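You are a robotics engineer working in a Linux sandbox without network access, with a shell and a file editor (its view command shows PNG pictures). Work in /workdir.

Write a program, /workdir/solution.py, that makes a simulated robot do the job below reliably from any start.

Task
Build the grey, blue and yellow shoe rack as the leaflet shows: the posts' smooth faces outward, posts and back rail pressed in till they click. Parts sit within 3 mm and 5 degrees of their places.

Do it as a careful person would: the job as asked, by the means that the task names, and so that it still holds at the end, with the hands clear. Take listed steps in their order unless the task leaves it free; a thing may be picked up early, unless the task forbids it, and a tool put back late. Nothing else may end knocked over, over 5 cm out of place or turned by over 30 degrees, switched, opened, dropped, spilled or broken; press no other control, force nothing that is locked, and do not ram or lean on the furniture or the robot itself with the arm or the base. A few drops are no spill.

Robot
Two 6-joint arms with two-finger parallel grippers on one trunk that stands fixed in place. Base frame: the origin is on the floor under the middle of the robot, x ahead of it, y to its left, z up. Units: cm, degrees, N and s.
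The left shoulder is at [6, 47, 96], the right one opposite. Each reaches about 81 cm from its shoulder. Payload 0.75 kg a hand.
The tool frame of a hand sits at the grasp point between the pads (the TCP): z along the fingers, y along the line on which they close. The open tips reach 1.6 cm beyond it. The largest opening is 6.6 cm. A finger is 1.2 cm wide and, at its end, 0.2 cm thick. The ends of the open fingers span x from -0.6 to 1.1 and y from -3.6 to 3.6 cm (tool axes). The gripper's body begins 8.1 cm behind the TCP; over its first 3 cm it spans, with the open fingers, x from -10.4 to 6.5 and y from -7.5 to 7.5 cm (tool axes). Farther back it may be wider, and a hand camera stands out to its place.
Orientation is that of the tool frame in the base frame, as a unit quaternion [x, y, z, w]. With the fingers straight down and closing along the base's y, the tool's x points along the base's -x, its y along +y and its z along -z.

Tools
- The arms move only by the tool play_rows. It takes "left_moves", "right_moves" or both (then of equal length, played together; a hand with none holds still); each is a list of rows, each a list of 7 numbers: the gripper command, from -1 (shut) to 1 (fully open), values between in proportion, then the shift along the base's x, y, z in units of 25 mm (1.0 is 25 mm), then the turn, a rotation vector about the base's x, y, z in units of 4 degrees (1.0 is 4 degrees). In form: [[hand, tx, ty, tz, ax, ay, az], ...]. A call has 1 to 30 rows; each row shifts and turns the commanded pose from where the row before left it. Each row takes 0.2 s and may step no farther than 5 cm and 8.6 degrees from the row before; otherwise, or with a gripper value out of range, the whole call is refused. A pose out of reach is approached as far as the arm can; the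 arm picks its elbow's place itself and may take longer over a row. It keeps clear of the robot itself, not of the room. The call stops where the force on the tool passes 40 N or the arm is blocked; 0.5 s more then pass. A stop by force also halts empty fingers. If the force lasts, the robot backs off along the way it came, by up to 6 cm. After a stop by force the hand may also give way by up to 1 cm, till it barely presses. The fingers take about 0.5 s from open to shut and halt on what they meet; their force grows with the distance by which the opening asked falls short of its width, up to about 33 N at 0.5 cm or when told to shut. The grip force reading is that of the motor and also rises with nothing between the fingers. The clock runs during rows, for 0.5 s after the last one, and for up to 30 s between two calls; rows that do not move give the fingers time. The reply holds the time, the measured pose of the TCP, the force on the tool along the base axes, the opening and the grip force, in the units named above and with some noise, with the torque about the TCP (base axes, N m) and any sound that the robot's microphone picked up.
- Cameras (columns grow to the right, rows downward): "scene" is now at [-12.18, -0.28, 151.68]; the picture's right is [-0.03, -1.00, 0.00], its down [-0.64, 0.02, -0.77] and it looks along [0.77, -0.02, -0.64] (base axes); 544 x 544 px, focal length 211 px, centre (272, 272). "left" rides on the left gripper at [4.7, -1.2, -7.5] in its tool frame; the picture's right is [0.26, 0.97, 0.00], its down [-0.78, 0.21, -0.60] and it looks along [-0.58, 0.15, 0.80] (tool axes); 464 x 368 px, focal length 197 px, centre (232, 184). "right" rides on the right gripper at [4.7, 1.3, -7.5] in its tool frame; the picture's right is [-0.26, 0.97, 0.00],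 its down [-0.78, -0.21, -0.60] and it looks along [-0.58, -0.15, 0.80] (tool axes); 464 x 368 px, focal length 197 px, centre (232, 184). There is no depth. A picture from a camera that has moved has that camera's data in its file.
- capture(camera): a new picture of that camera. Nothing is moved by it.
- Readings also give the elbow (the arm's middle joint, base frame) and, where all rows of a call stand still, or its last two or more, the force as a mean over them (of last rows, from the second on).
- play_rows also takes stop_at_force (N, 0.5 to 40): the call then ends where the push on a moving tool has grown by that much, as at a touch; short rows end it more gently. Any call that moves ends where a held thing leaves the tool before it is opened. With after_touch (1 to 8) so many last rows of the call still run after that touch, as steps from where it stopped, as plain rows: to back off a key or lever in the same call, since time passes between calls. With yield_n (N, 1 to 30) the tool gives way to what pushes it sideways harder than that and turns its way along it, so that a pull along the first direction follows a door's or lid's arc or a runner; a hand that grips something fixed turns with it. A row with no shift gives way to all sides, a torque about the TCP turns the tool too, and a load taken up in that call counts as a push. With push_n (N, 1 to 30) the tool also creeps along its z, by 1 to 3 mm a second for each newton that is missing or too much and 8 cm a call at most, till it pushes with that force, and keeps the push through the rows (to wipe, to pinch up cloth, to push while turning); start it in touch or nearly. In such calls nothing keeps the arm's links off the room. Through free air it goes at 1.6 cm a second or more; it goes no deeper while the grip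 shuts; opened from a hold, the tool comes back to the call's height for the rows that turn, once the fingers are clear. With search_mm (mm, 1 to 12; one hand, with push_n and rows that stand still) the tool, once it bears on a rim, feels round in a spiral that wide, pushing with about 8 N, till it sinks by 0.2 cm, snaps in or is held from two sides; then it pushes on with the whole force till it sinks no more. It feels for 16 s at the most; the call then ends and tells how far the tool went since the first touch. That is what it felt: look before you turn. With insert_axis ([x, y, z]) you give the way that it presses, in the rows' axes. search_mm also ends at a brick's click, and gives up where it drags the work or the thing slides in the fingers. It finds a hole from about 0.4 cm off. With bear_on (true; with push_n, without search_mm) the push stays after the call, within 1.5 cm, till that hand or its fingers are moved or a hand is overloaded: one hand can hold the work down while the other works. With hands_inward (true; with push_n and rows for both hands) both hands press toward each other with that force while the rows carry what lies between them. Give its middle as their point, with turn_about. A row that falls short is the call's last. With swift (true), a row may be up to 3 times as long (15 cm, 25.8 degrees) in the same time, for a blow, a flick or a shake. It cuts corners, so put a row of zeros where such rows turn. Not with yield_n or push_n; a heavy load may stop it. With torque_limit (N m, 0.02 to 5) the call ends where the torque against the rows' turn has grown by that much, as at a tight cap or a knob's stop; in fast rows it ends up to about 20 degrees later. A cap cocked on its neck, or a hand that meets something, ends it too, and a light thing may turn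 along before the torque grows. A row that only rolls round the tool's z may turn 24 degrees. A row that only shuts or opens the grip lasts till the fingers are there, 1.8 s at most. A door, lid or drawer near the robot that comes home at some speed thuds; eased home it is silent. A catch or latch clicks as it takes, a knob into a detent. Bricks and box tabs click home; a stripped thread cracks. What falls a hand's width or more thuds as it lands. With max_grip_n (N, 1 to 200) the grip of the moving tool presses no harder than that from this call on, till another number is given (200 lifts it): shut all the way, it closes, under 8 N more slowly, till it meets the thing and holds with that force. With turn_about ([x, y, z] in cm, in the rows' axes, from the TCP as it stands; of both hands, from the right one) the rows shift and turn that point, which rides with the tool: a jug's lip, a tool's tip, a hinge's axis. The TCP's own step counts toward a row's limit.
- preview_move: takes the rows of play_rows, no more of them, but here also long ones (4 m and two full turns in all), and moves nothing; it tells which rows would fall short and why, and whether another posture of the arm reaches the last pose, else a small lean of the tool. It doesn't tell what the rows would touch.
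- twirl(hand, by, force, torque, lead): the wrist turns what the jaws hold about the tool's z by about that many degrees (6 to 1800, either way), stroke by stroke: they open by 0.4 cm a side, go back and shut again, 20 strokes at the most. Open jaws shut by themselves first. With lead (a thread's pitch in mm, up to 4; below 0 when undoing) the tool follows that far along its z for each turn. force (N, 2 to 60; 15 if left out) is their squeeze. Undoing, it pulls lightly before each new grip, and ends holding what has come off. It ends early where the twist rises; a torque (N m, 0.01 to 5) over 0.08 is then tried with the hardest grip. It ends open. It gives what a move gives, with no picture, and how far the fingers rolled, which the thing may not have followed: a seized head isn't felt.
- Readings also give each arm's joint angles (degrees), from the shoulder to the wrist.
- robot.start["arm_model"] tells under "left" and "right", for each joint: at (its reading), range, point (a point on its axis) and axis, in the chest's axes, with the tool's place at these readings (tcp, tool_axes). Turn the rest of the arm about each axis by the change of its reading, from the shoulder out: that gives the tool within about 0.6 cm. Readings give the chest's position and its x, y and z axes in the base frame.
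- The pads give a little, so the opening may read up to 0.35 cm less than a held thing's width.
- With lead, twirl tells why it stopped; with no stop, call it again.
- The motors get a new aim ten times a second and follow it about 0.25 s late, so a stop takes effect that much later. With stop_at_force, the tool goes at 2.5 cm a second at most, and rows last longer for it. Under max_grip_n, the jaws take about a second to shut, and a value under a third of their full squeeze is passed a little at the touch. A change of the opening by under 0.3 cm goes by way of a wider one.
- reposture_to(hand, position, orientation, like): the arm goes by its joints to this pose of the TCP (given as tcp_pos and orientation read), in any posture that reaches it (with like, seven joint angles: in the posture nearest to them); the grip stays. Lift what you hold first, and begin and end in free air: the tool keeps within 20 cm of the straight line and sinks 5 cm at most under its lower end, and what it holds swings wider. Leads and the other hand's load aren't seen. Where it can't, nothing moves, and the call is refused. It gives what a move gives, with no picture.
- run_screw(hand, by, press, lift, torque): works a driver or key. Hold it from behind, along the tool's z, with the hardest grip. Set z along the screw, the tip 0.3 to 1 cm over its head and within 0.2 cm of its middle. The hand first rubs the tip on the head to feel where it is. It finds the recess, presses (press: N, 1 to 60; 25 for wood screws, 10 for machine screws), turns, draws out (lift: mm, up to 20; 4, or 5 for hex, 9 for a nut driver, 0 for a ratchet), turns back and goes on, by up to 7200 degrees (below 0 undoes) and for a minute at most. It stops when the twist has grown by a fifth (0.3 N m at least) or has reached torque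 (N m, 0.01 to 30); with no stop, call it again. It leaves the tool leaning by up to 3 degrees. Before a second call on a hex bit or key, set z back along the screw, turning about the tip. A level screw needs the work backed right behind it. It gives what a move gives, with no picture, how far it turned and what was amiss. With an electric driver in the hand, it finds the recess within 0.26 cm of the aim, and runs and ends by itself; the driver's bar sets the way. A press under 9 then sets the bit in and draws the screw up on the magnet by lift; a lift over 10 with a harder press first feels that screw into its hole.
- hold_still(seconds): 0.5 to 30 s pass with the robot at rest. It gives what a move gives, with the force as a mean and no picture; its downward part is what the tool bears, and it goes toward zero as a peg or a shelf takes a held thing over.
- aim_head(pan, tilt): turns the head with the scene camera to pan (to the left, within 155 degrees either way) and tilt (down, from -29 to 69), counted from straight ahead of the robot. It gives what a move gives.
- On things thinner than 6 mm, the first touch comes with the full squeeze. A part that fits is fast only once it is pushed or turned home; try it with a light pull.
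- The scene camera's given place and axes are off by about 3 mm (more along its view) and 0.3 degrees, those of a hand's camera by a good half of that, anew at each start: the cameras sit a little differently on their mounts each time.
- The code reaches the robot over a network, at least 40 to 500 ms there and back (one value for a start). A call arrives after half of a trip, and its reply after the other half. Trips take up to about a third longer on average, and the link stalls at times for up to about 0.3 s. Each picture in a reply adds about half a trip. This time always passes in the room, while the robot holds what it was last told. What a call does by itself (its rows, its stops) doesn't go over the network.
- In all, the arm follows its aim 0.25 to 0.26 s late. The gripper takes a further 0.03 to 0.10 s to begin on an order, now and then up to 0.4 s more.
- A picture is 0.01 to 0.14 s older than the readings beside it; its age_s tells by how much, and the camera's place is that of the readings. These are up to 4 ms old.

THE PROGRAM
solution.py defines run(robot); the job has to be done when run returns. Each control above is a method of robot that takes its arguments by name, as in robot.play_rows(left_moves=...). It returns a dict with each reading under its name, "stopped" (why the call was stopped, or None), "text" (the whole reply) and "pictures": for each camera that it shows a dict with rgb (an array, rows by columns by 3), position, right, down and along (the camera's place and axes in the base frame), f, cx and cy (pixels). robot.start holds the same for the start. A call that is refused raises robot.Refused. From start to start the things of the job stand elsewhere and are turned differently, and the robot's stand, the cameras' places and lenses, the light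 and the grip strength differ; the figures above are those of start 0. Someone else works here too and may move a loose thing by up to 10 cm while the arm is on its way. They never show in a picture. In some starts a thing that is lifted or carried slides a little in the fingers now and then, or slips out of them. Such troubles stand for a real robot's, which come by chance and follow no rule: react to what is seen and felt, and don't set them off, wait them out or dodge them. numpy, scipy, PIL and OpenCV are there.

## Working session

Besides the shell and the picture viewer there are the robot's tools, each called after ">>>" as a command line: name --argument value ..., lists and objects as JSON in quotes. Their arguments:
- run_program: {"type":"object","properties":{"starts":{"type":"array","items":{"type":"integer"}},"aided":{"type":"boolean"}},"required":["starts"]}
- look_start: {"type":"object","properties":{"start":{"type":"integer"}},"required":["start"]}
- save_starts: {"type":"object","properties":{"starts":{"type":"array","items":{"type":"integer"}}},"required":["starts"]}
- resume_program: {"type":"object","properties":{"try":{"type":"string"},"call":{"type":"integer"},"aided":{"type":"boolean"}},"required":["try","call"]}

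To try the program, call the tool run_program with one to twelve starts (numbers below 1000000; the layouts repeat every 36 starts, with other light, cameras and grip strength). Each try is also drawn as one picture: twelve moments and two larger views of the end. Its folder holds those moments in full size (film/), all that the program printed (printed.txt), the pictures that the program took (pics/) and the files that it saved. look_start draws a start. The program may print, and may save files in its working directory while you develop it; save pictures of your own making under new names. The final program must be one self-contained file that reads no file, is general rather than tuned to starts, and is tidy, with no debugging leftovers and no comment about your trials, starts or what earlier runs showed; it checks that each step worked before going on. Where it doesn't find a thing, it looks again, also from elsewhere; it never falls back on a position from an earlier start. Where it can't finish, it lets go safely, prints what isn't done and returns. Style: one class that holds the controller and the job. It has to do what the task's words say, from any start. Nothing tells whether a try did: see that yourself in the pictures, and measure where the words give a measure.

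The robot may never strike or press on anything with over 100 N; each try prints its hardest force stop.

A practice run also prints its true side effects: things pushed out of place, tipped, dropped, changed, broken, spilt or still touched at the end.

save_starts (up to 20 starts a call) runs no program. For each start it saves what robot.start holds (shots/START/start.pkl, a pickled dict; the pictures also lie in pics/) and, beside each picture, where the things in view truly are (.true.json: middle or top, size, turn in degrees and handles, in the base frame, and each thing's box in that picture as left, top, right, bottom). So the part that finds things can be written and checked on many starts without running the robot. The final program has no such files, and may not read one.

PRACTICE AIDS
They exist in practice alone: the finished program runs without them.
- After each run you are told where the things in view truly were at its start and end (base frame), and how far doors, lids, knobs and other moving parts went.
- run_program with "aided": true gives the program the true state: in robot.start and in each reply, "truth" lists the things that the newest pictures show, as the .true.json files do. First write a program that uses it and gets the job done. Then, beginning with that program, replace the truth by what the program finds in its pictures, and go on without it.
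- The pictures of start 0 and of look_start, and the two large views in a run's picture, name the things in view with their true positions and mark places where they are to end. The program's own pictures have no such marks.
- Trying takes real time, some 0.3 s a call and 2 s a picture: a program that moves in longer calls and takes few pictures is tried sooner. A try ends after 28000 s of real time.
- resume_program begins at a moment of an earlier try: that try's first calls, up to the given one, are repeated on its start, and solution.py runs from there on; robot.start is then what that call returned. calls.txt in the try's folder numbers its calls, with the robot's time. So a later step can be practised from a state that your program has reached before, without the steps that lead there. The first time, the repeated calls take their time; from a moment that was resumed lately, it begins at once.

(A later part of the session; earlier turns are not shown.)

```bash
cd /workdir && cat src/c_arm.py src/d_kit.py
```

```text
# ---------------------------------------------------------------- the arms

SIDES = {'left': -1, 'right': 1}
UPPER, FORE, HAND = np.array([5.95, 0, 30.0]), 30.0, 19.98
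# The wrist is kept bent to one side, so that every tool pose has one posture.
LOW = np.array([-80, -75, 42, -172, 12, -172.0])
HIGH = np.array([115, 68, 168, 172, 122, 172.0])


def other(hand):
    return 'left' if hand == 'right' else 'right'


def shoulder(hand):
    return np.array([6.0, -47.0 * SIDES[hand], 96.0])


def spin(axis, angle):
    """Rotation matrices about a coordinate axis for an array of angles in degrees."""
    angle = np.radians(angle)
    R = np.zeros(np.shape(angle) + (3, 3))
    i, j = (axis + 1) % 3, (axis + 2) % 3
    R[..., axis, axis] = 1
    R[..., i, i] = R[..., j, j] = np.cos(angle)
    R[..., j, i] = np.sin(angle)
    R[..., i, j] = -R[..., j, i]
    return R


def links(hand, q):
    """Joint axes, joint places, elbow, wrist and tool pose for joint angles (any leading shape)."""
    q, s = np.asarray(q, float), SIDES[hand]
    waist = spin(2, s * q[..., 0])
    upper = waist @ spin(1, q[..., 1])
    fore = upper @ spin(1, q[..., 2])
    rolled = fore @ spin(2, s * q[..., 3])
    tool = rolled @ spin(1, q[..., 4]) @ spin(2, s * q[..., 5])
    elbow = shoulder(hand) + upper @ UPPER
    wrist = elbow + FORE * fore[..., 2]
    base = np.broadcast_to(shoulder(hand), elbow.shape)
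    axes = np.stack([s * waist[..., 2], waist[..., 1], waist[..., 1], s * fore[..., 2], rolled[..., 1], s * tool[..., 2]], -2)
    places = np.stack([base, base, elbow, wrist, wrist, wrist], -2)
    return Rec(axes=axes, places=places, elbow=elbow, wrist=wrist, T=frame(wrist + HAND * tool[..., 2], tool))


def joints_for(hand, T):
    """Joint angles for tool poses (any leading shape); see slack for whether they can be taken."""
    s, R = SIDES[hand], T[..., :3, :3]
    w = T[..., :3, 3] - HAND * R[..., 2] - shoulder(hand)
    upper, offset = norm(UPPER), np.arctan2(UPPER[0], UPPER[2])
    bend = np.arccos(np.clip((norm(w) ** 2 - upper ** 2 - FORE ** 2) / (2 * upper * FORE), -1, 1))
    waist = np.degrees(np.arctan2(w[..., 1], w[..., 0]))
    lift = np.arctan2(norm(w[..., :2]), w[..., 2]) - np.arctan2(FORE * np.sin(bend), upper + FORE * np.cos(bend))
    M = np.swapaxes(spin(2, waist) @ spin(1, np.degrees(lift + bend)), -1, -2) @ R
    rest = np.degrees([lift - offset, bend + offset, s * np.arctan2(M[..., 1, 2], M[..., 0, 2]),
                       np.arccos(np.clip(M[..., 2, 2], -1, 1)), s * np.arctan2(M[..., 2, 1], -M[..., 2, 0])])
    return np.stack([s * waist, *rest], -1)


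def slack(q):
    """Degrees left to the nearest limit; below zero the posture is out of reach."""
    return np.minimum(q - LOW, HIGH - q).min(-1)


def hand_solid(hand, width):
    """Fingers, gripper body and cameras in the tool frame."""
    finger = np.array([(-0.6, 1.05, 0, 0.5, 0.4, 1.6), (-1.15, 1.45, 0, 1.0, -1.0, 0.4), (-1.7, 2.0, 0, 1.6, -2.8, -1.0),
                       (-2.5, 2.6, 0.2, 2.4, -8.1, -2.8)]) + (0, 0, width / 2, width / 2, 0, 0)
    y = 1.3 * SIDES[hand]
    return boxes([*finger, *finger * (1, 1, -1, -1, 1, 1), (-2.3, 2.3, -7.5, 7.5, -11.3, -8.1), (-11.5, -2.3, -2.4, 2.4, -14, -8.6),
                  (2.3, 6.7, y - 1.6, y + 1.6, -10.2, -7.1), (-3, 3, -3, 3, -22.5, -11.3)])


def limb_solid(hand, q):
    """Forearm and upper arm in the base frame."""
    arm = links(hand, q)
    fore = np.column_stack([np.cross(arm.axes[1], unit(arm.wrist - arm.elbow)), arm.axes[1], unit(arm.wrist - arm.elbow)])
    upper = np.column_stack([np.cross(arm.axes[1], unit(arm.elbow - shoulder(hand))), arm.axes[1], unit(arm.elbow - shoulder(hand))])
    return joined([boxes((-3, 3, -3.5, 3.5, -3, 32), frame(arm.elbow, fore)), boxes((-5, 4, -5, 5, 0, 33), frame(shoulder(hand), upper))])


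def room_for(hand, q, spheres, solid, limit=4.0):
    """Clearance from a solid of the arm at the postures q; spheres are those that ride with the tool."""
    arm = links(hand, q)
    along = np.linspace(0, 1, 9)[:, None]
    points = np.concatenate([apply(arm.T, spheres[:, :3]), arm.elbow[:, None] + along * (arm.wrist - arm.elbow)[:, None]], 1)
    return clearance(points, np.r_[spheres[:, 3], np.full(9, 3.8)], solid, limit)


def strides(a, b, length):
    """Postures from a to b, so spaced that nothing on the arm goes much farther than length between two."""
    count = int(np.ceil(norm((b - a) * (0.9, 0.9, 0.7, 0.35, 0.45, 0.25)) / length))
    return np.linspace(a, b, max(count, 1) + 1)


def route(start, goal, room, rng, margin=2.5):
    """Postures that lead from start to goal with clearance, or None; room(q) gives the clearance of postures."""
    ends = np.array([start, goal])
    tight = np.minimum(room(ends), margin) - 0.35
    weights = np.array([0.9, 0.9, 0.7, 0.3, 0.4, 0.2])

    def free(q, margin):
        away = norm((q[:, None] - ends) * weights)
        return room(q) >= np.minimum(margin, (tight + 0.12 * np.maximum(away - 2, 0)).min(1))

    if free(strides(start, goal, 1.5), margin).all():
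        return ends
    for count, margin in ((80, margin), (250, margin), (500, 0.6 * margin)):
        mix = np.clip(rng.uniform(-0.3, 1.3, (count, 1)), 0, 1)
        spread = rng.uniform(0.1, 1, (count, 1)) * min(count / 120, 1.8)
        nodes = start + mix * (goal - start) + spread * (rng.normal(size=(count, 6)) * (14, 14, 14, 35, 25, 35) - (0, 14, 5, 0, 0, 0))
        nodes = np.clip(nodes, LOW + 2, HIGH - 2)
        nodes = np.vstack([ends, nodes[free(nodes, margin)]])
        cost, known = norm((nodes[:, None] - nodes) * weights) + 4, set()
        cost[0, 1] = 0
        for _ in range(count):
            lengths, before = dijkstra(cost, indices=0, return_predecessors=True)
            if not np.isfinite(lengths[1]):
                break
            path = [1]
            while path[0]:
                path.insert(0, before[path[0]])
            for a, b in zip(path, path[1:]):
                if (a, b) not in known and not free(strides(nodes[a], nodes[b], 1.5), margin).all():
                    cost[a, b] = cost[b, a] = 0
                    break
                known.add((a, b))
            else:
                return nodes[path]
    return None


# ---------------------------------------------------------------- the kit
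# A post has its origin at the foot, on the middle of its smooth face, x outward and z up. A shelf has its origin on
# the middle of its top, y toward the back. The rail has its origin at the foot of its back, the board on its top.

TABLE = 74.0
WIDE, DEEP, ROUND, THICK = 12.52, 13.02, 2.70, 1.7
POST, PEG, WALL, RAIL = 13.13, 1.46, 0.76, 4.45
LEVELS = POST * np.array([0, 0.012, 0.035, 0.07, 0.11, 0.16, 0.25, 0.45, 0.62, 0.74, 0.82, 0.88, 0.93, 0.965, 0.988, 1])
STANDING = np.array([[1, 0, 0], [0, 0, 1], [0, -1, 0.0]])


def bend(along, depth, radius):
    """Plan of the points that lie so far along, and so deep under, a flat or rounded face."""
    along, depth = np.broadcast_arrays(np.asarray(along, float), depth)
    if not radius:
        return np.stack([-depth, along], -1)
    angle = np.clip(along / radius, -np.pi / 4, np.pi / 4)
    extra, r = along - angle * radius, radius - depth
    return np.stack([r * np.cos(angle) - extra * np.sin(angle) - radius, r * np.sin(angle) + extra * np.cos(angle)], -1)


def face_at(along, radius):
    """Frame on such a face, x outward."""
    return upright(*bend(along, 0.0, radius), 0, np.clip(np.degrees(along / radius), -45, 45) if radius else 0)


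def level(T, plan, z=0.0):
    return apply(T, np.column_stack([plan, np.full(len(plan), z)]))


def oblong(T, half, near, far):
    return level(T, [(-near, -half), (-near, half), (-far, half), (-far, -half)])


def corner_site(side, back=DEEP):
    cut = ROUND * (1 - np.sqrt(0.5))
    return upright(side * (WIDE - cut), back - cut, 0, 90 - 45 * side)


def side_site(side):
    return upright(side * WIDE, -5.51, 0, 90 - 90 * side)


def post_shape(radius, widths, peg, tabs):
    rings = []
    for z, width in zip(LEVELS, widths):
        arc = np.linspace(-1, 1, 7) * min(radius * np.pi / 4, width - 0.05) if radius else []
        along = np.r_[-width, arc, width]
        rings.append(level(np.eye(4), np.vstack([bend(along, 0.0, radius), bend(along, WALL, radius)[::-1]]), z))
    pegs = [prism(oblong(face_at(s, radius), 0.555, 0.28, 0.65)[:, :2], -PEG, 0) for s in (-peg, peg)]
    return mesh([loft(rings), *pegs, *[prism(oblong(face_at(s, radius), 0.56, 0.25, 0.63)[:, :2], POST, 14.44) for s in tabs]])


def shelf_shape():
    def ring(inset, z):
        corner = level(corner_site(1), bend(np.linspace(-1, 1, 7) * ROUND * np.pi / 4, inset, ROUND), z)
        return np.vstack([corner, (corner * (-1, 1, 1))[::-1], corner * (-1, -1, 1), (corner * (1, -1, 1))[::-1]])
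    holes = [oblong(site, 0.63, 0.24, 0.75) for side in (1, -1) for s in (1, -1)
             for site in (corner_site(side) @ face_at(2.16 * s, ROUND), side_site(side) @ face_at(1.55 * s, 0))]
    return mesh([loft([ring(-0.08, -THICK), ring(-0.08, -0.3), ring(0.0, 0)])], holes)


def rail_shape():
    def ring(z):
        along = np.r_[-3.03, np.linspace(-1, 1, 7) * ROUND * np.pi / 4]
        outer, inner = (level(corner_site(1, 0), bend(along, depth, ROUND), z) for depth in (0.0, WALL))
        return np.vstack([outer, (outer * (-1, 1, 1))[::-1], inner * (-1, 1, 1), inner[::-1]])
    pegs = [prism(oblong(corner_site(side, 0) @ face_at(2.17 * s, ROUND), 0.555, 0.28, 0.65)[:, :2], -PEG, 0)
            for side in (1, -1) for s in (1, -1)]
    return mesh([loft([ring(0), ring(RAIL)]), *pegs])


def corner_solid(T, spans):
    """A rounded wall from rows (half its length, from z, to z)."""
    solids = [boxes((-WALL - 0.05, 0, -0.85, 0.85, spans[0][1], spans[-1][2]), T)]
    for s in (1, -1):
        solids += [boxes((-WALL, 0, -1.0 * s, (width - 1.8) * s, z0, z1), T @ face_at(1.8 * s, ROUND)) for width, z0, z1 in spans]
    return joined(solids)


def board_blocks():
    holders = [(x - 3.58, x + 3.58, y - 2.98, y + 2.98, 0, 1.67) for x in (-10.5, 0.5) for y in (21.9, 30.9, -21.07, -30.07)]
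    bars = [(-11, 3, *sorted((y + 0.96 * s, y + 2.13 * s)), 0, 4.96) for y in (40.5, -40.5) for s in (1, -1)]
    return [(-17, 17, -44, 44, -0.75, 0), *holders, *bars, (7.78, 8.53, -39.7, -13.8, 0, 0.46), (12.3, 13.06, -39.7, -13.8, 0, 2.48)]


# Where the board's holders take the parts.
HOLDERS = {
    **{f'{colour} corner post {k + 1}': upright(x + 0.35, -21.85 - 9 * k, 1.71, -45) for colour, x in (('grey', -10.5), ('blue', 0.5)) for k in (0, 1)},
    **{f'{colour} side post {k + 1}': upright(x, 21 + 9 * k, 1.71, -90) for colour, x in (('grey', -10.5), ('blue', 0.5)) for k in (0, 1)},
    'blue shelf': frame((-4, 41.35, 13.1), STANDING), 'yellow shelf': frame((-4, -39.65, 13.1), STANDING),
    'yellow rail': upright(12.0, -26.5, 1.47, -90)}

KINDS = {
    'side post': Rec(
        shape=post_shape(0, [3.29, 3.29, 2.64, 2.18, 1.91, 1.63, 1.55, 1.51, 1.56, 1.71, 1.99, 2.35, 2.78, 3.22, 3.78, 3.78],
                         1.54, (-3.09, 0, 3.09)),
        solid=boxes([(-WALL, 0, -w, w, z0, z1) for w, z0, z1 in ((2.1, -PEG, 11), (3.2, 0, 0.8), (2.7, 11, 12.3), (3.7, 12.3, 14.44))])),
    'corner post': Rec(
        shape=post_shape(ROUND, [3.05, 3.05, 2.64, 2.31, 2.14, 2.02, 1.97, 1.97, 1.99, 2.05, 2.14, 2.31, 2.62, 3.07, 3.7, 3.7], 2.175, (0,)),
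        solid=joined([corner_solid(np.eye(4), ((2.9, -PEG, 0.8), (2.05, 0.8, 11.7), (3.5, 11.7, POST))), boxes((-WALL, 0, -0.6, 0.6, POST, 14.44))])),
    'shelf': Rec(shape=shelf_shape(), solid=boxes([(-12.6, 12.6, -11.6, 11.6, -THICK, 0), (-11.1, 11.1, -13.1, 13.1, -THICK, 0)])),
    'rail': Rec(shape=rail_shape(), solid=joined([boxes((-10.2, 10.2, -WALL, 0, 0, RAIL)),
                                                  *[corner_solid(corner_site(side, 0), ((3.0, -PEG, RAIL),)) for side in (1, -1)]])),
    'board': Rec(shape=mesh([block(*bounds) for bounds in board_blocks()]), solid=boxes(board_blocks())),
}


def grip_set(rows):
    """Grips from rows (point, way of the fingers, closing line, width, cost to hold, cost to press in), each both ways up."""
    rows = [(frame(point, np.column_stack([np.cross(s * closing, way), s * closing, way])), *rest)
            for point, way, closing, *rest in rows for s in (1, -1)]
    return Rec(**dict(zip(('T', 'width', 'hold', 'press'), map(np.array, zip(*rows)))))


def leaning(pitch, toward):
    """The way straight down, swung by pitch degrees toward a level direction."""
    return np.sin(np.radians(pitch)) * toward - np.cos(np.radians(pitch)) * EZ


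def post_grips(corner):
    rows, across = [], 3.6 if corner else 4.2
    for s in (1, -1):
        for pitch in (0, 10) if corner else (0, 15, 30, 45, 60):
            if pitch or s > 0:
                rows.append(((-0.4, 0, 12.5 if corner else 11.8), leaning(s * pitch, EY), EX, 0.8, pitch / 60, pitch / 40))
        for z in (2.8, 5.2, 8.0):
            for pitch in (60, 75, 90, 110, 130) if corner else (35, 50, 70, 90, 110, 130):
                rows.append(((-0.63, 0.3 * s, z) if corner else (-0.38, 0, z), leaning(s * pitch, EY), EX, 1.3 if corner else 0.8,
                             0.6 if corner else 0.2, 1.2 if corner else 0.8))
        for z in (4.0, 6.8):
            for pitch in (45, 60, 75, 90, 110, 130):
                rows.append(((-0.8 if corner else -0.38, 0, z), leaning(s * pitch, EX), EY, across, 0.6, 1.3))
            for pitch in (70, 90, 110):
                ground = 0 if s > 0 and corner else (-2.05 if corner else -0.38 + 0.38 * s)
                point = np.array([ground - 0.3 * s, 0, z]) - 1.6 * leaning(s * pitch, EX) - 0.6 * s * abs(np.cos(np.radians(pitch))) * EX
                rows.append((point, leaning(s * pitch, EX), EY, across, (1.0 if corner else 3.0) + abs(pitch - 90) / 60, 2.5))
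    return grip_set(rows)


def shelf_grips():
    rows = []
    for k in range(4):
        T = upright(0, 0, -THICK / 2, 90 * k)
        out, half = (WIDE, DEEP) if k % 2 == 0 else (DEEP, WIDE)
        for along in (-9.5, -5.0, -1.5, 1.5, 5.0, 9.5):
            for swing in (-45, -22, 0, 22, 45):
                if along * swing >= 0 or abs(along) < 9:
                    rows.append((apply(T, (out - 1.6, along, 0)), T[:3, :3] @ rot((0, 0, swing)) @ -EX, EZ, THICK,
                                 abs(along) / 12 + abs(swing) / 90, abs(along) / 12 + abs(swing) / 90))
    return grip_set(rows)


def rail_grips():
    rows = []
    for x in (-7.5, -4, 0, 4, 7.5):
        for pitch in (-60, -45, -30, -15, 0, 15, 30, 45, 60, 150, 180, 210):
            rows.append(((x, -WALL / 2, 2.7 if pitch < 90 else 1.8), leaning(pitch, EX), EY, 0.8, abs(x) / 10 + min(abs(pitch), 60) / 120,
                         abs(x) / 3 + abs(pitch) / 60))
    return grip_set(rows)


KINDS['side post'].grips, KINDS['corner post'].grips = post_grips(False), post_grips(True)
KINDS['shelf'].grips, KINDS['rail'].grips = shelf_grips(), rail_grips()
OPENING, BACK = 2.2, 4.5


def backed(T, distance):
    return T @ frame((0, 0, -distance))


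@cache
def hand_spheres(hand, width):
    return beads(hand_solid(hand, width))


@cache
def grips_of(kind):
    """The grips of a kind in which the open hand keeps off the part, and which pairs leave room for both hands."""
    grips, solid = KINDS[kind].grips, KINDS[kind].solid
    spheres = np.array([hand_spheres('left', width + OPENING) for width in grips.width])
    points = np.stack([apply(backed(grips.T, back), spheres[..., :3]) for back in (0, 2, BACK)], 1)
    keep = clearance(points, spheres[:, None, :, 3], solid).min(1) > 0.15
    grips, points, spheres = select(grips, keep), points[keep][:, ::2], spheres[keep]
    room = np.array([clearance(points, spheres[:, None, :, 3], carried(T, hand_solid('right', width + OPENING)), 2.0).min(1)
                     for T, width in zip(grips.T, grips.width)])
    grips.apart = np.minimum(room, room.T)
    return grips


def entry_of(kind, way, lean):
    """How a part goes into its holes: it leans and is drawn along the way, with the tip of a peg lowest."""
    pegs = KINDS[kind].shape.V[KINDS[kind].shape.V[:, 2] < -1]
    lowest = pegs @ lean > (pegs @ lean).max() - 0.02
    return Rec(way=unit(way), turn=np.cross(EZ, lean), tip=pegs[lowest].mean(0))


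def leant(entry, height):
    """Pose against its place of a part about to enter, with the tip at that height over the shelf."""
    return moved(np.eye(4), (PEG + height) * EZ - LEAD * entry.way, entry.turn, entry.tip)


LEAD = 0.4
KINDS['corner post'].entries = [entry_of('corner post', (-1, 0, 0), (-12, 0, 0))]
KINDS['side post'].entries = [entry_of('side post', (-1, s, 0), (-10, 9 * s, 0)) for s in (1, -1)]
KINDS['rail'].entries = [entry_of('rail', (s, -1, 0), (3 * s, -10, 0)) for s in (1, -1)]
for name in ('corner post', 'side post'):
    KINDS[name].telling = [(-0.5, y, z) for y in (-1.6, 1.6) for z in (0.3, 0.3, 2, 2, 5, 9)]
    KINDS[name].spine, KINDS[name].length = frame((-0.6, 0, 6.6)), 14.0
KINDS['rail'].spine, KINDS['rail'].length = frame((0, -0.6, 2.2), rot((0, 90, 0))), 23.0
KINDS['rail'].telling = [(x, y, z) for x, y in ((-12, -3), (-9, 0), (9, 0), (12, -3)) for z in (0.3, 3)]
```

```bash
cd /workdir && cat src/e_core.py
```

```text
# ---------------------------------------------------------------- the job

FRICTION = np.array([0.3, 0.62, 0.37, 0.15, 0.15, 0.25])
PLAY = np.array([0.08, 0.09, 0.12, 0.14, 0.14, 0.14])
ARM_SPREAD = np.r_[0.7, 0.6, 0.8, 1.7, 1.5, 1.7, PLAY]


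def lever(T, middle, pivot):
    """Maps a twist in the axes of T about a point in it to one in the base axes about the pivot."""
    R = T[:3, :3]
    return np.block([[R, np.radians(np.cross(R.T, pivot - apply(T, middle))).T], [np.zeros((3, 3)), R]])


def spread(shift, turn):
    return np.diag(np.r_[np.ones(3) * shift, np.ones(3) * turn] ** 2)


MISFIT = {'side post': spread(0.02, 0.15), 'corner post': spread(0.02, 0.15), 'shelf': spread(0.02, 0.08),
          'rail': spread(0.03, 0.15), 'board': spread(0.1, 0.2)}


class ShoeRackJob:
    """Controller and job. One Kalman filter holds the arms' hidden errors, the cameras' mounts and the parts' poses."""

    def __init__(self, robot):
        self.robot, self.rng = robot, np.random.default_rng(0)
        self.cov, self.nodes, self.things, self.arms, self.eyes = np.zeros((0, 0)), [], {}, {}, {}
        for hand in SIDES:
            self.arms[hand] = self.add_node(hand, None, None, np.diag(ARM_SPREAD ** 2), terms=np.zeros(len(ARM_SPREAD)),
                                            side=np.zeros(6), q=None, grip=1.0, held=None)
        self.take_in(robot.start)
        for name, picture in robot.start['pictures'].items():
            arm = self.arms.get(name)
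            mount = inv(arm.read) @ camera_pose(picture) if arm else camera_pose(picture)
            self.eyes[name] = self.add_node(name + ' eye', arm, mount, spread(0.17, 0.2) if arm else spread(0.3, 0.3), mount=mount,
                                            grey=guess_grey(picture, 0.13 if arm else 0.04), taught=False, lens=lens_of(picture))
        self.board = self.add_thing('board', 'board', 'wood', np.eye(4), None)
        self.base = self.add_thing('grey shelf', 'shelf', 'grey', np.eye(4), None)
        for name, T in HOLDERS.items():
            colour, kind = name.rstrip(' 12').split(' ', 1)
            self.add_thing(name, kind, colour, T, self.board)
        # Nothing that is yet to be found stands higher than this.
        self.unseen = TABLE + 28

    # ------------------------------------------------------------ what is where

    def add_node(self, name, parent, T, cov, middle=np.zeros(3), **more):
        node = Rec(name=name, parent=parent, T=T, middle=middle, slot=slice(len(self.cov), len(self.cov) + len(cov)), **more)
        self.cov = block_diag(self.cov, cov) if self.nodes else cov
        self.nodes.append(node)
        return node

    def add_thing(self, name, kind, colour, T, parent):
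        model = KINDS[kind]
        self.things[name] = self.add_node(name, parent, T, spread(0.1, 0.7), model.shape.middle, kind=kind, colour=colour,
                                          shape=model.shape, solid=model.solid, known=False, fitted=False)
        return self.things[name]

    def pose(self, node):
        return node.T if node.parent is None else self.pose(node.parent) @ node.T

    def centre(self, node):
        return apply(self.pose(node), node.middle)

    def slope(self, node, pivot):
        """How a node shifts and turns about the pivot as the filter's state changes."""
        H = np.zeros((6, len(self.cov)))
        while node:
            if node.name in self.arms:
                arm = links(node.name, node.q)
                H[:, node.slot] = np.tile(np.vstack([np.radians(np.cross(arm.axes, pivot - arm.places)).T, arm.axes.T]), 2)
            else:
                H[:, node.slot] = lever(self.pose(node), node.middle, pivot)
            node = node.parent
        return H

    def doubt(self, node, against, pivot):
        """Covariance of one node's pose against another's."""
        H = self.slope(node, pivot) - self.slope(against, pivot)
        return H @ self.cov @ H.T

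    def nudge(self, change):
        for node in self.nodes:
            step = change[node.slot]
            if node.name in self.arms:
                node.terms = node.terms + step
                self.set_reading(node, node.read)
            else:
                node.T = node.T @ moved(np.eye(4), step[:3], step[3:], node.middle)

    def attach(self, node, parent):
        """Let a thing ride with another from now on, or with none."""
        T, pivot = self.pose(node), self.centre(node)
        F = np.eye(len(self.cov))
        F[node.slot] = np.linalg.solve(lever(T, node.middle, pivot), self.slope(node, pivot) - self.slope(parent, pivot))
        self.cov = F @ self.cov @ F.T
        node.parent, node.T = parent, inv(self.pose(parent)) @ T if parent else T

    def put(self, node, parent, T, cov):
        """Forget where a thing was: it is now at T against the parent."""
        self.cov[node.slot], self.cov[:, node.slot] = 0, 0
        self.cov[node.slot, node.slot] = cov
        node.parent, node.T = parent, T

    def loosen(self, node, cov, axes=None):
        """Allow that a thing has moved; cov is in its own axes or the given ones."""
        turn = np.eye(6) if axes is None else np.kron(np.eye(2), self.pose(node)[:3, :3].T @ axes)
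        self.cov[node.slot, node.slot] += turn @ cov @ turn.T

    def set_reading(self, arm, read):
        """Take a new tool pose as read. Its joints are off by fixed zero errors and by play that changes as they move."""
        q = joints_for(arm.name, read) + arm.terms[:6] + arm.terms[6:]
        if arm.q is not None:
            keep, play = np.ones(len(self.cov)), np.arange(arm.slot.stop - 6, arm.slot.stop)
            keep[play] = np.exp(-np.abs(joints_for(arm.name, read) - joints_for(arm.name, arm.read)) / 10)
            self.cov *= np.outer(keep, keep)
            self.cov[play, play] += (1 - keep[play] ** 2) * PLAY ** 2
            arm.terms = arm.terms * keep[arm.slot]
        arm.read, arm.q, arm.T = read, q, links(arm.name, q).T

    def take_in(self, reply):
        self.reply = reply
        for hand, arm in self.arms.items():
            self.set_reading(arm, frame(reply[hand + '_tcp_pos'], Rotation.from_quat(reply[hand + '_orientation']).as_matrix()))
            arm.width, arm.force = reply[hand + '_width'], np.array(reply[hand + '_ft_force'])

    def arm_solid(self, hand, grow=0.0):
        arm = self.arms[hand]
        return joined([carried(arm.T, hand_solid(hand, arm.width), grow), limb_solid(hand, arm.q)])

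    def solids(self, skip=()):
        """Everything known that can be in the way, by name."""
        found = {name: carried(self.pose(thing), thing.solid) for name, thing in self.things.items() if thing.known}
        found.update({hand: self.arm_solid(hand) for hand in SIDES})
        return {name: solid for name, solid in found.items() if name not in skip}

    def keep_out(self):
        """Where the leaflet stands, and the things beyond the board's left end lie."""
        return boxes([(21, 45, 5, 58, -1, 33), (-25, 25, 45, 90, -1, 9)], self.board.T)

    def obstacles(self, skip=()):
        fixed = boxes([(25, 120, -110, 110, 0, self.unseen), (-40, 22, -62, 62, 0, 84), (-40, -4, -18, 18, 84, 165)])
        return joined([fixed, *([self.keep_out()] if self.board.known else []), *self.solids(skip).values()])

    # ------------------------------------------------------------ looking

    def snap(self, camera):
        """A new picture, with the camera's best known pose and what may stand in front of things."""
        eye, arm = self.eyes[camera], self.arms.get(camera)
        picture = self.robot.capture(camera=camera)['pictures'][camera]
        if arm:
            self.set_reading(arm, camera_pose(picture) @ inv(eye.mount))
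        else:
            eye.T, eye.mount = camera_pose(picture) @ inv(eye.mount) @ eye.T, camera_pose(picture)
        view = make_view(picture, eye.grey)
        view.eye, view.T = eye, self.pose(eye)
        if arm:
            view.free = clear_of_fingers(view, eye.T, arm.width)
        self.cast_screens(view)
        return view

    def cast_screens(self, view):
        view.T, view.screens = self.pose(view.eye), self.solids(SIDES)
        view.screens.update({hand: self.arm_solid(hand, 0.15) for hand, arm in self.arms.items() if arm is not view.eye.parent})

    def sight(self, view, things, enough=0.55):
        """Fit things to the newest picture and let the filter learn from those that are found. Gives their sights."""
        self.cast_screens(view)
        sights, sought = ([Rec(view=view, body=thing, T=self.pose(thing), expected=self.pose(thing), pivot=self.centre(thing))
                           for thing in things] for _ in range(2))
        cov = self.sight_cov(sights)
        refine(sights, cov)
        if search(sought, cov, self.rng):
            refine(sought, cov)
            sights = max(sights, sought, key=lambda trial: sum(s.support * np.sqrt(s.count) for s in trial) * (1.04 if trial is sights else 1))
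        found = [s for s in sights if s.count >= 15 and s.support >= enough]
        if found and any(s.count and s.support < enough for s in sights):
            refine(found, self.sight_cov(found), (2, 1.5))
        if found:
            self.learn(found)
        return sights

    def sight_slope(self, sights):
        return np.vstack([self.slope(s.body, s.pivot) - self.slope(s.view.eye, s.pivot) for s in sights])

    def sight_cov(self, sights):
        H = self.sight_slope(sights)
        return H @ self.cov @ H.T + block_diag(*[MISFIT[s.body.kind] for s in sights])

    def learn(self, sights):
        view, total = sights[0].view, np.zeros(len(self.cov))
        info, pull = block_diag(*[s.info for s in sights]), np.concatenate([s.pull for s in sights])
        for _ in range(3):
            back = view.T @ inv(self.pose(view.eye))
            miss = np.concatenate([twist_to(back @ self.pose(s.body), s.T, s.pivot) for s in sights])
            H = self.sight_slope(sights)
            gain = self.cov @ H.T @ np.linalg.inv(np.eye(len(info)) + info @ self.sight_cov(sights))
            change = gain @ (info @ (miss + H @ total) + pull) - total
            total += change
            self.nudge(change)
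        self.cov -= gain @ info @ H @ self.cov
        self.cov = (self.cov + self.cov.T) / 2

    # ------------------------------------------------------------ moving

    def riders(self, hand):
        """Spheres that ride with the tool: the hand and what it holds."""
        arm = self.arms[hand]
        spheres = [hand_spheres(hand, round(arm.width, 1))]
        if arm.held:
            spheres.append(beads(carried(arm.held.T, arm.held.solid), 1.2 if arm.held.kind == 'shelf' else 0.55))
        return np.vstack(spheres)

    def play(self, hand, rows, **options):
        for first in range(0, len(rows), 30):
            self.take_in(self.robot.play_rows(**{hand + '_moves': np.asarray(rows[first:first + 30], float).tolist()}, **options))
            if self.reply['stopped']:
                break
        return self.reply['stopped']

    def follow(self, hand, path, **options):
        """Go through the postures, leading each joint by its friction. Gives why the arm stopped early, if it did."""
        arm = self.arms[hand]
        start, side, aims = arm.q, arm.side, [arm.q + FRICTION * arm.side]
        for before, q in zip([start, *path], path):
            side = np.clip(side + np.sign(q - before) * ramp(np.abs(q - before), 0.02, 0.1) * 2, -1, 1)
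            aims.append(q + FRICTION * side)
        poses, rows = links(hand, np.array(aims) - arm.terms[:6] - arm.terms[6:]).T, []
        for A, B in zip(poses, poses[1:]):
            shift, turn = gap(A, B)
            count = int(max(norm(shift) / 4.9, norm(turn) / 8.5)) + 1
            rows += [np.r_[arm.grip, shift / 2.5 / count, turn / 4 / count]] * count
        arm.side = side
        return self.play(hand, rows + [np.r_[arm.grip, np.zeros(6)]] * 2, **options)

    def paced(self, hand, postures, step):
        """Postures along a fine path, a row apart, starting and ending gently."""
        poses = links(hand, postures).T
        turns = np.degrees(Rotation.from_matrix(poses[1:, :3, :3] @ np.swapaxes(poses[:-1, :3, :3], 1, 2)).magnitude())
        cost = np.max([norm(np.diff(poses[:, :3, 3], axis=0)), turns / 2, np.abs(np.diff(postures, axis=0)).max(1) / 3], 0)
        gone = np.r_[0, np.cumsum(cost + 1e-9)]
        count = int(np.ceil(gone[-1] / step)) + (2 if gone[-1] > 2.5 else 0)
        speed = np.minimum(np.minimum(np.arange(count) + 1, count - np.arange(count)) / 3, 1)
        return np.column_stack([np.interp(gone[-1] * np.cumsum(speed) / speed.sum(), gone, column) for column in postures.T])

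    def travel(self, hand, T, skip=()):
        """Go to a pose by a clear way."""
        arm, goal = self.arms[hand], joints_for(hand, T)
        solid, spheres = self.obstacles([hand, arm.held and arm.held.name, *skip]), self.riders(hand)
        stops = route(arm.q, goal, lambda q: room_for(hand, q, spheres, solid, 2.6), self.rng) if slack(goal) > -6 else None
        if stops is None:
            raise Trouble(f'no way for the {hand} arm')
        fine = np.vstack([arm.q] + [strides(a, b, 1.5)[1:] for a, b in zip(stops, stops[1:])])
        if self.follow(hand, self.paced(hand, fine, 4.0)):
            raise Trouble(f'the {hand} arm was stopped: {self.reply["stopped"]}')

    def slide(self, hand, T, step=1.5, **options):
        """Go to a pose in a straight line."""
        start = self.arms[hand].T
        shift, turn = gap(start, T)
        count = int(max(norm(shift), norm(turn) / 2) / step) + 1
        return self.follow(hand, [joints_for(hand, moved(start, shift * k, turn * k)) for k in np.linspace(0, 1, count + 1)[1:]], **options)

    def settle(self, hand, T, within=0.12, tries=3, point=np.zeros(3)):
        """Close in on a pose till a point of the tool is within so many cm of its place."""
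        for _ in range(tries):
            now = self.arms[hand].T
            if norm(apply(now, point) - apply(T, point)) < within and norm(gap(now, T)[1]) < 5 * within:
                break
            self.slide(hand, T)

    def set_grip(self, hand, width, **options):
        arm = self.arms[hand]
        arm.grip = float(np.clip(width / 3.3 - 1, -1, 1))
        self.play(hand, [np.r_[arm.grip, np.zeros(6)]] * 2, **options)
```

```bash
cd /workdir && cat src/f_plan.py src/g_hands.py src/h_fit.py
```

```text
    # ------------------------------------------------------------ choosing grips and places

    def grip_costs(self, hand, thing, poses):
        """What each grip costs for a part that rests at the first pose and is held at the others; inf where it won't do."""
        grips = grips_of(thing.kind)
        tools = np.array(poses) @ grips.T[:, None]
        q = joints_for(hand, np.concatenate([tools, backed(tools[:, :1], BACK)], 1))
        loose, cost = slack(q).min(1), np.full(len(tools), np.inf)
        solid = self.obstacles([thing.name, *SIDES])
        for width in np.unique(grips.width[loose > 2]):
            some = np.flatnonzero((loose > 2) & (grips.width == width))
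            spheres = hand_spheres(hand, width + OPENING)
            # The fingertips may come close to things; the rest of the hand needs more room.
            spheres = spheres + np.outer(0.25 * ramp(-spheres[:, 2], -1, 1) + 0.55 * ramp(-spheres[:, 2], 2, 8), (0, 0, 0, 1))
            room = room_for(hand, q[some].reshape(-1, 6), spheres, solid, 1.5).reshape(len(some), -1).min(1)
            cost[some] = np.where(room > 0.05, 0.8 * (1 - ramp(room, 0, 1.2)) + 1.2 * (1 - ramp(loose[some], 2, 14)), np.inf)
        return cost

    def meeting(self, thing, tools, widths):
        """A pose in the air at which both hands can hold a part, by the given tool poses against it."""
        count, board = 1500, self.board.T[:3, 3]
        ways = {hand: tool[:3, 2] for hand, tool in tools.items()}
        across = unit(ways['right'] - ways['left'])
        onward = unit(np.cross(across, np.cross(ways['right'] + ways['left'] + 1e-3, across)))
        turns = spin(1, self.rng.uniform(-180, 180, count) * (1 if ways['left'] @ ways['right'] < -0.6 else 0.35) + 40)
        turns = Rotation.from_rotvec(self.rng.normal(size=(count, 3)) * 18, degrees=True).as_matrix() @ turns
        places = self.rng.uniform((board[0] - 10, -12, 86), (board[0] + 12, 12, 124), (count, 3))
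        poses = frame(places, turns @ np.array([onward, across, np.cross(onward, across)])) @ frame(-thing.middle)
        q = {hand: joints_for(hand, np.stack([poses @ tool, backed(poses @ tool, BACK)], 1)) for hand, tool in tools.items()}
        loose = np.minimum(slack(q['left']), slack(q['right'])).min(1)
        score = np.minimum(loose, 22) - 0.25 * places[:, 2] - 0.3 * np.abs(places[:, 0] - board[0])
        if thing.kind == 'shelf':
            score -= 25 * (1 - np.abs(poses[:, 2, 2]))
        best = np.flatnonzero(loose > 6)
        best = best[np.argsort(-score[best])[:200]]
        solid, part = self.obstacles([thing.name, *SIDES]), beads(thing.solid, 1.2)
        for some in (best[:30], best[30:]):
            if len(some):
                room = [room_for(hand, q[hand][some, k], hand_spheres(hand, widths[hand] + OPENING), solid) for hand in SIDES for k in (0, 1)]
                clear = np.min([*room, clearance(apply(poses[some], part[:, :3]), part[:, 3], solid)], 0) > 3
                if clear.any():
                    return poses[some[clear.argmax()]]
        return None

    def plan_grips(self, thing, goals, pressing=True):
        """The cheapest chain of (hand, grip, pose of the part when it is taken) that brings a part to its goal poses."""
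        grips, hands = grips_of(thing.kind), list(SIDES)
        n = len(grips.width)
        cost = np.zeros((2 * n + 2, 2 * n + 2))
        source, sink = 2 * n, 2 * n + 1
        passing = np.where(grips.apart > 0.6, 3 + grips.hold + 1.5 * (1 - ramp(grips.apart, 0.6, 2)), 0)
        cost[:n, n:source], cost[n:source, :n] = passing, passing
        for k, hand in enumerate(hands):
            if thing.parent is self.arms[hand]:
                cost[source, k * n + thing.grip] = 1
            elif thing.parent not in self.arms.values():
                cost[source, k * n:k * n + n] = 1 + grips.hold + self.grip_costs(hand, thing, [self.pose(thing), frame(3 * EZ) @ self.pose(thing)])
            cost[k * n:k * n + n, sink] = 1 + grips.press * pressing + self.grip_costs(hand, thing, goals)
        cost[~np.isfinite(cost)] = 0
        meetings = {}
        for _ in range(40):
            lengths, before = dijkstra(cost, indices=source, return_predecessors=True)
            if not np.isfinite(lengths[sink]):
                break
            chain = [before[sink]]
            while before[chain[0]] != source:
                chain.insert(0, before[chain[0]])
            for a, b in zip(chain, chain[1:]):
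                if (a, b) not in meetings:
                    tools = {hands[k // n]: grips.T[k % n] for k in (a, b)}
                    if a == chain[0] and thing.parent is self.arms[hands[a // n]]:
                        tools[hands[a // n]] = inv(thing.T)
                    meetings[a, b] = self.meeting(thing, tools, {hands[k // n]: grips.width[k % n] for k in (a, b)})
                if meetings[a, b] is None:
                    cost[a, b] = cost[b, a] = 0
                    break
            else:
                poses = [self.pose(thing)] + [meetings[pair] for pair in zip(chain, chain[1:])]
                return Rec(cost=lengths[sink], steps=[(hands[k // n], k % n, T) for k, T in zip(chain, poses)])
        raise Trouble(f'no grip takes the {thing.name} to its place')

    def viewpoint(self, hand, points, skip, near, avoid=None, keep_off=(), steep=0.55):
        """A clear tool pose from which the hand's camera sees the points well."""
        count, arm, at = 5000, self.arms[hand], points.mean(0)
        if not arm.held and arm.grip < 1:
            self.set_grip(hand, 6.6)
        way = unit(self.rng.normal(size=(count, 3)) * (1, 1, 0.7) + unit(at - shoulder(hand)) * (1, 1, 0) - 2 * steep ** 2 * EZ)
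        down = unit(np.cross(way, np.cross(self.rng.normal(size=(count, 3)) - 0.7 * EZ, way)))
        R = np.stack([down, np.cross(way, down), way], -1) @ spin(1, self.rng.uniform(6, 30, count))
        distance = near + 28 * self.rng.uniform(size=count) ** 2.5
        eyes = at - way * distance[:, None]
        tools = frame(eyes - R @ self.eyes[hand].T[:3, 3], R)
        q = joints_for(hand, tools)
        score = -distance / near - norm(q - arm.q) / 400 - 2 * np.maximum(np.abs(way[:, 2] + steep) - 0.15, 0)
        if avoid is not None:
            score -= 3 * (way @ avoid) ** 2
        best, eye = np.flatnonzero(slack(q) > 5), self.eyes[hand]
        uv = pixels(eye.lens, apply(inv(tools[best] @ eye.T), points))
        score[best] += 3 * np.mean(lookup(clear_of_fingers(eye.lens, eye.T, arm.width), uv) * inside(eye.lens, uv, 12), -1)
        best = best[np.argsort(-score[best])]
        solid = joined([self.obstacles([hand, arm.held and arm.held.name]), *keep_off])
        screens, choice = joined(self.solids([hand, *skip]).values()), None
        for first in range(0, len(best), 60):
            if choice and choice[0] > score[best[first]] - 0.3:
                break
            some = best[first:first + 60]
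            for k in some[room_for(hand, q[some], self.riders(hand), solid) > 2.8][:20]:
                merit = score[k] - 3 * shadowed(eyes[k], points, screens).mean()
                if choice is None or merit > choice[0]:
                    choice = merit, tools[k]
        if choice is None:
            raise Trouble(f'no viewpoint for the {hand} camera')
        return choice[1]

    # ------------------------------------------------------------ taking and passing

    def landmarks(self, view, but):
        """The few resting things that fix the camera's pose best."""
        ranked = []
        for thing in self.things.values():
            if thing.known and thing not in but and thing.parent not in self.arms.values() and thing.kind != 'board':
                points = apply(self.pose(thing), thing.shape.V[::max(len(thing.shape.V) // 25, 1)])
                size = {'shelf': 4, 'rail': 1.5}.get(thing.kind, 1) / norm(self.centre(thing) - view.T[:3, 3])
                ranked.append((size * in_sight(view, points, [thing.name]).mean(), thing))
        return [thing for merit, thing in sorted(ranked, key=lambda pair: -pair[0])[:3] if merit > 0.005]

    def look(self, camera, *things):
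        """Take a picture and find the things in it, one after the other. Gives their sights."""
        view = self.snap(camera)
        marks = self.landmarks(view, things)
        if marks:
            self.sight(view, marks)
        return [self.sight(view, [thing])[0] for thing in things]

    def park(self, hand):
        home = frame((26, -40 * SIDES[hand], 116), np.diag([-1.0, 1, -1]))
        if norm(gap(self.arms[hand].T, home)[0]) > 3:
            self.travel(hand, home)

    def take(self, hand, thing, grip):
        """Close a hand on a part that lies, stands or is held by the other hand."""
        arm, grips, giver = self.arms[hand], grips_of(thing.kind), self.arms[other(hand)]
        tool, width = grips.T[grip], grips.width[grip]
        self.set_grip(hand, width + OPENING)
        self.travel(hand, backed(self.pose(thing) @ tool, BACK))
        self.look(hand, thing)
        self.slide(hand, backed(self.pose(thing) @ tool, BACK))
        self.slide(hand, self.pose(thing) @ tool, stop_at_force=15)
        self.settle(hand, self.pose(thing) @ tool)
        self.set_grip(hand, 0)
        if not width - 0.6 < arm.width < width + 0.6:
            print('odd width', arm.width, width)
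        held = inv(arm.T) @ self.pose(thing)
        if giver.held is thing:
            self.let_go(giver.name)
        # The pads centre the part and lay it flat between them; along them it stays as it was.
        shift, turn = gap(np.eye(4), held @ tool)
        self.put(thing, arm, frame(shift * (1, 0, 1), rot(turn * (0, 1, 0))) @ inv(tool), np.zeros((6, 6)))
        self.unsettle(thing, 1.0)
        arm.held, thing.grip = thing, grip

    def unsettle(self, thing, amount):
        """Allow that a held part has slid and swung about the point where it is gripped."""
        arm = thing.parent
        turn = np.linalg.solve(lever(self.pose(thing), thing.middle, arm.T[:3, 3]), lever(arm.T, np.zeros(3), arm.T[:3, 3]))
        self.loosen(thing, amount ** 2 * turn @ spread((0.12, 0.05, 0.12), (1.5, 3.0, 2.0)) @ turn.T)

    def let_go(self, hand):
        arm = self.arms[hand]
        self.set_grip(hand, arm.width + OPENING)
        arm.held = None
        self.slide(hand, backed(arm.T, BACK))

    def bring(self, thing, T):
        """Carry a held part to a pose."""
        self.travel(thing.parent.name, T @ inv(thing.T))

    def fetch(self, thing, goals):
        """Get a part into the hand, and the grip, that can put it in its place."""
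        while True:
            steps = self.plan_grips(thing, goals).steps
            if thing.parent not in self.arms.values():
                hand, grip, _ = steps[0]
                self.park(other(hand))
                self.take(hand, thing, grip)
                self.slide(hand, moved(self.arms[hand].T, (6.5 if thing.kind == 'shelf' else 3.5) * EZ), 1.0)
            elif len(steps) > 1:
                hand, grip, T = steps[1]
                self.park(hand)
                self.bring(thing, T)
                self.take(hand, thing, grip)
            else:
                return thing.parent.name

    # ------------------------------------------------------------ fitting parts

    def watch(self, hand, points, things, keep_off=()):
        """Look at things from a new side of the points."""
        before = unit(points.mean(0) - self.pose(self.eyes[hand])[:3, 3])
        self.travel(hand, self.viewpoint(hand, points, [thing.name for thing in things], 17, before, keep_off))
        return self.look(hand, *things)

    def shaken(self, amount):
        """Allow that the rack has slid on the board."""
        self.loosen(self.base, amount ** 2 * spread((1, 1, 0), (0, 0, 3)))

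    def push(self, hand, T, force, step):
        """Go toward a pose while pressing down. Tells whether a click was heard."""
        self.slide(hand, T, step, push_n=force, insert_axis=[0, 0, -1])
        return 'snap' in (self.reply.get('heard') or '')

    def draw_in(self, part, place, entry):
        """Draw a leaning part over the shelf till a peg drops in, then right it and press. Tells whether it clicked."""
        arm, way, hole = part.parent, place[:3, :3] @ entry.way, apply(place, entry.tip + PEG * EZ)
        tip = lambda: apply(self.pose(part), entry.tip)
        landing = min(tip()[2], hole[2] + 0.1)
        for _ in range(5):
            rest = (hole + 0.8 * way - tip()) * (1, 1, 0)
            if self.push(arm.name, moved(arm.T, rest * min(1, 0.5 / norm(rest))), 3, 0.1):
                return True
            self.log('  stroke', place[:3, :3].T @ (tip() - hole))
            if tip()[2] < landing - 0.3 or rest @ way < 0.35:
                break
        if tip()[2] > landing - 0.15:
            return False
        for force in (3, 8):
            pivot = np.r_[tip()[:2], hole[2]]
            if self.push(arm.name, moved(arm.T, 0.05 * way, gap(self.pose(part), place)[1], pivot), force, 0.35):
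                return True
            if self.push(arm.name, arm.T, force + 2, 1):
                return True
            self.log('  upright', place[:3, :3].T @ (tip() - hole))
            if not hole[2] - PEG - 0.3 < tip()[2] < hole[2] - 0.5:
                break
        return False

    def press_in(self, part, base, site):
        """Land a held part, leaning, just short of its holes and draw it in; try again till it clicks."""
        arm = part.parent
        hand, eye = arm.name, other(arm.name)
        place = lambda: self.pose(base) @ site
        entry = min(KINDS[part.kind].entries, key=lambda e: self.grip_costs(hand, part, [place(), place() @ leant(e, 0)])[part.grip])
        aim = lambda height: frame(-bias) @ place() @ leant(entry, height) @ inv(part.T)
        bias, points = np.zeros(3), apply(place(), KINDS[part.kind].telling)
        final = place() @ inv(part.T)
        keep_off = [carried(final, hand_solid(hand, arm.width)), limb_solid(hand, joints_for(hand, final))]
        self.park(eye)
        self.travel(hand, aim(2.0))
        self.watch(eye, points, [base, part], keep_off)
        for attempt in range(15):
            self.slide(hand, aim(0.9))
            if attempt % 3 == 0:
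                self.watch(eye, points, [base, part], keep_off)
            else:
                self.look(eye, base, part)
            self.settle(hand, aim(0.4), 0.15, 2, apply(part.T, entry.tip))
            self.slide(hand, aim(-0.15), 0.2)
            miss = (apply(self.pose(part), entry.tip) - apply(place() @ leant(entry, 0), entry.tip)) * (1, 1, 0)
            self.log('landed', attempt, place()[:3, :3].T @ miss)
            bias = bias + 0.5 * miss
            if norm(miss) < 0.35:
                if self.draw_in(part, place(), entry):
                    return
                self.shaken(0.4)
                self.slide(hand, moved(arm.T, (place()[2, 3] + 0.9 - apply(self.pose(part), entry.tip)[2]) * EZ), 0.5)
                self.unsettle(part, 0.7)
                self.look(eye, base, part)
        raise Trouble(f'the {part.name} does not go in')

    def mount(self, part, base, site):
        goal = self.pose(base) @ site
        hand = self.fetch(part, [goal, goal @ leant(KINDS[part.kind].entries[0], 0.5)])
        self.press_in(part, base, site)
        self.put(part, base, site, spread(0.02, 0.1))
        self.let_go(hand)
        self.shaken(0.5)
        self.look(other(hand), base, part)
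```

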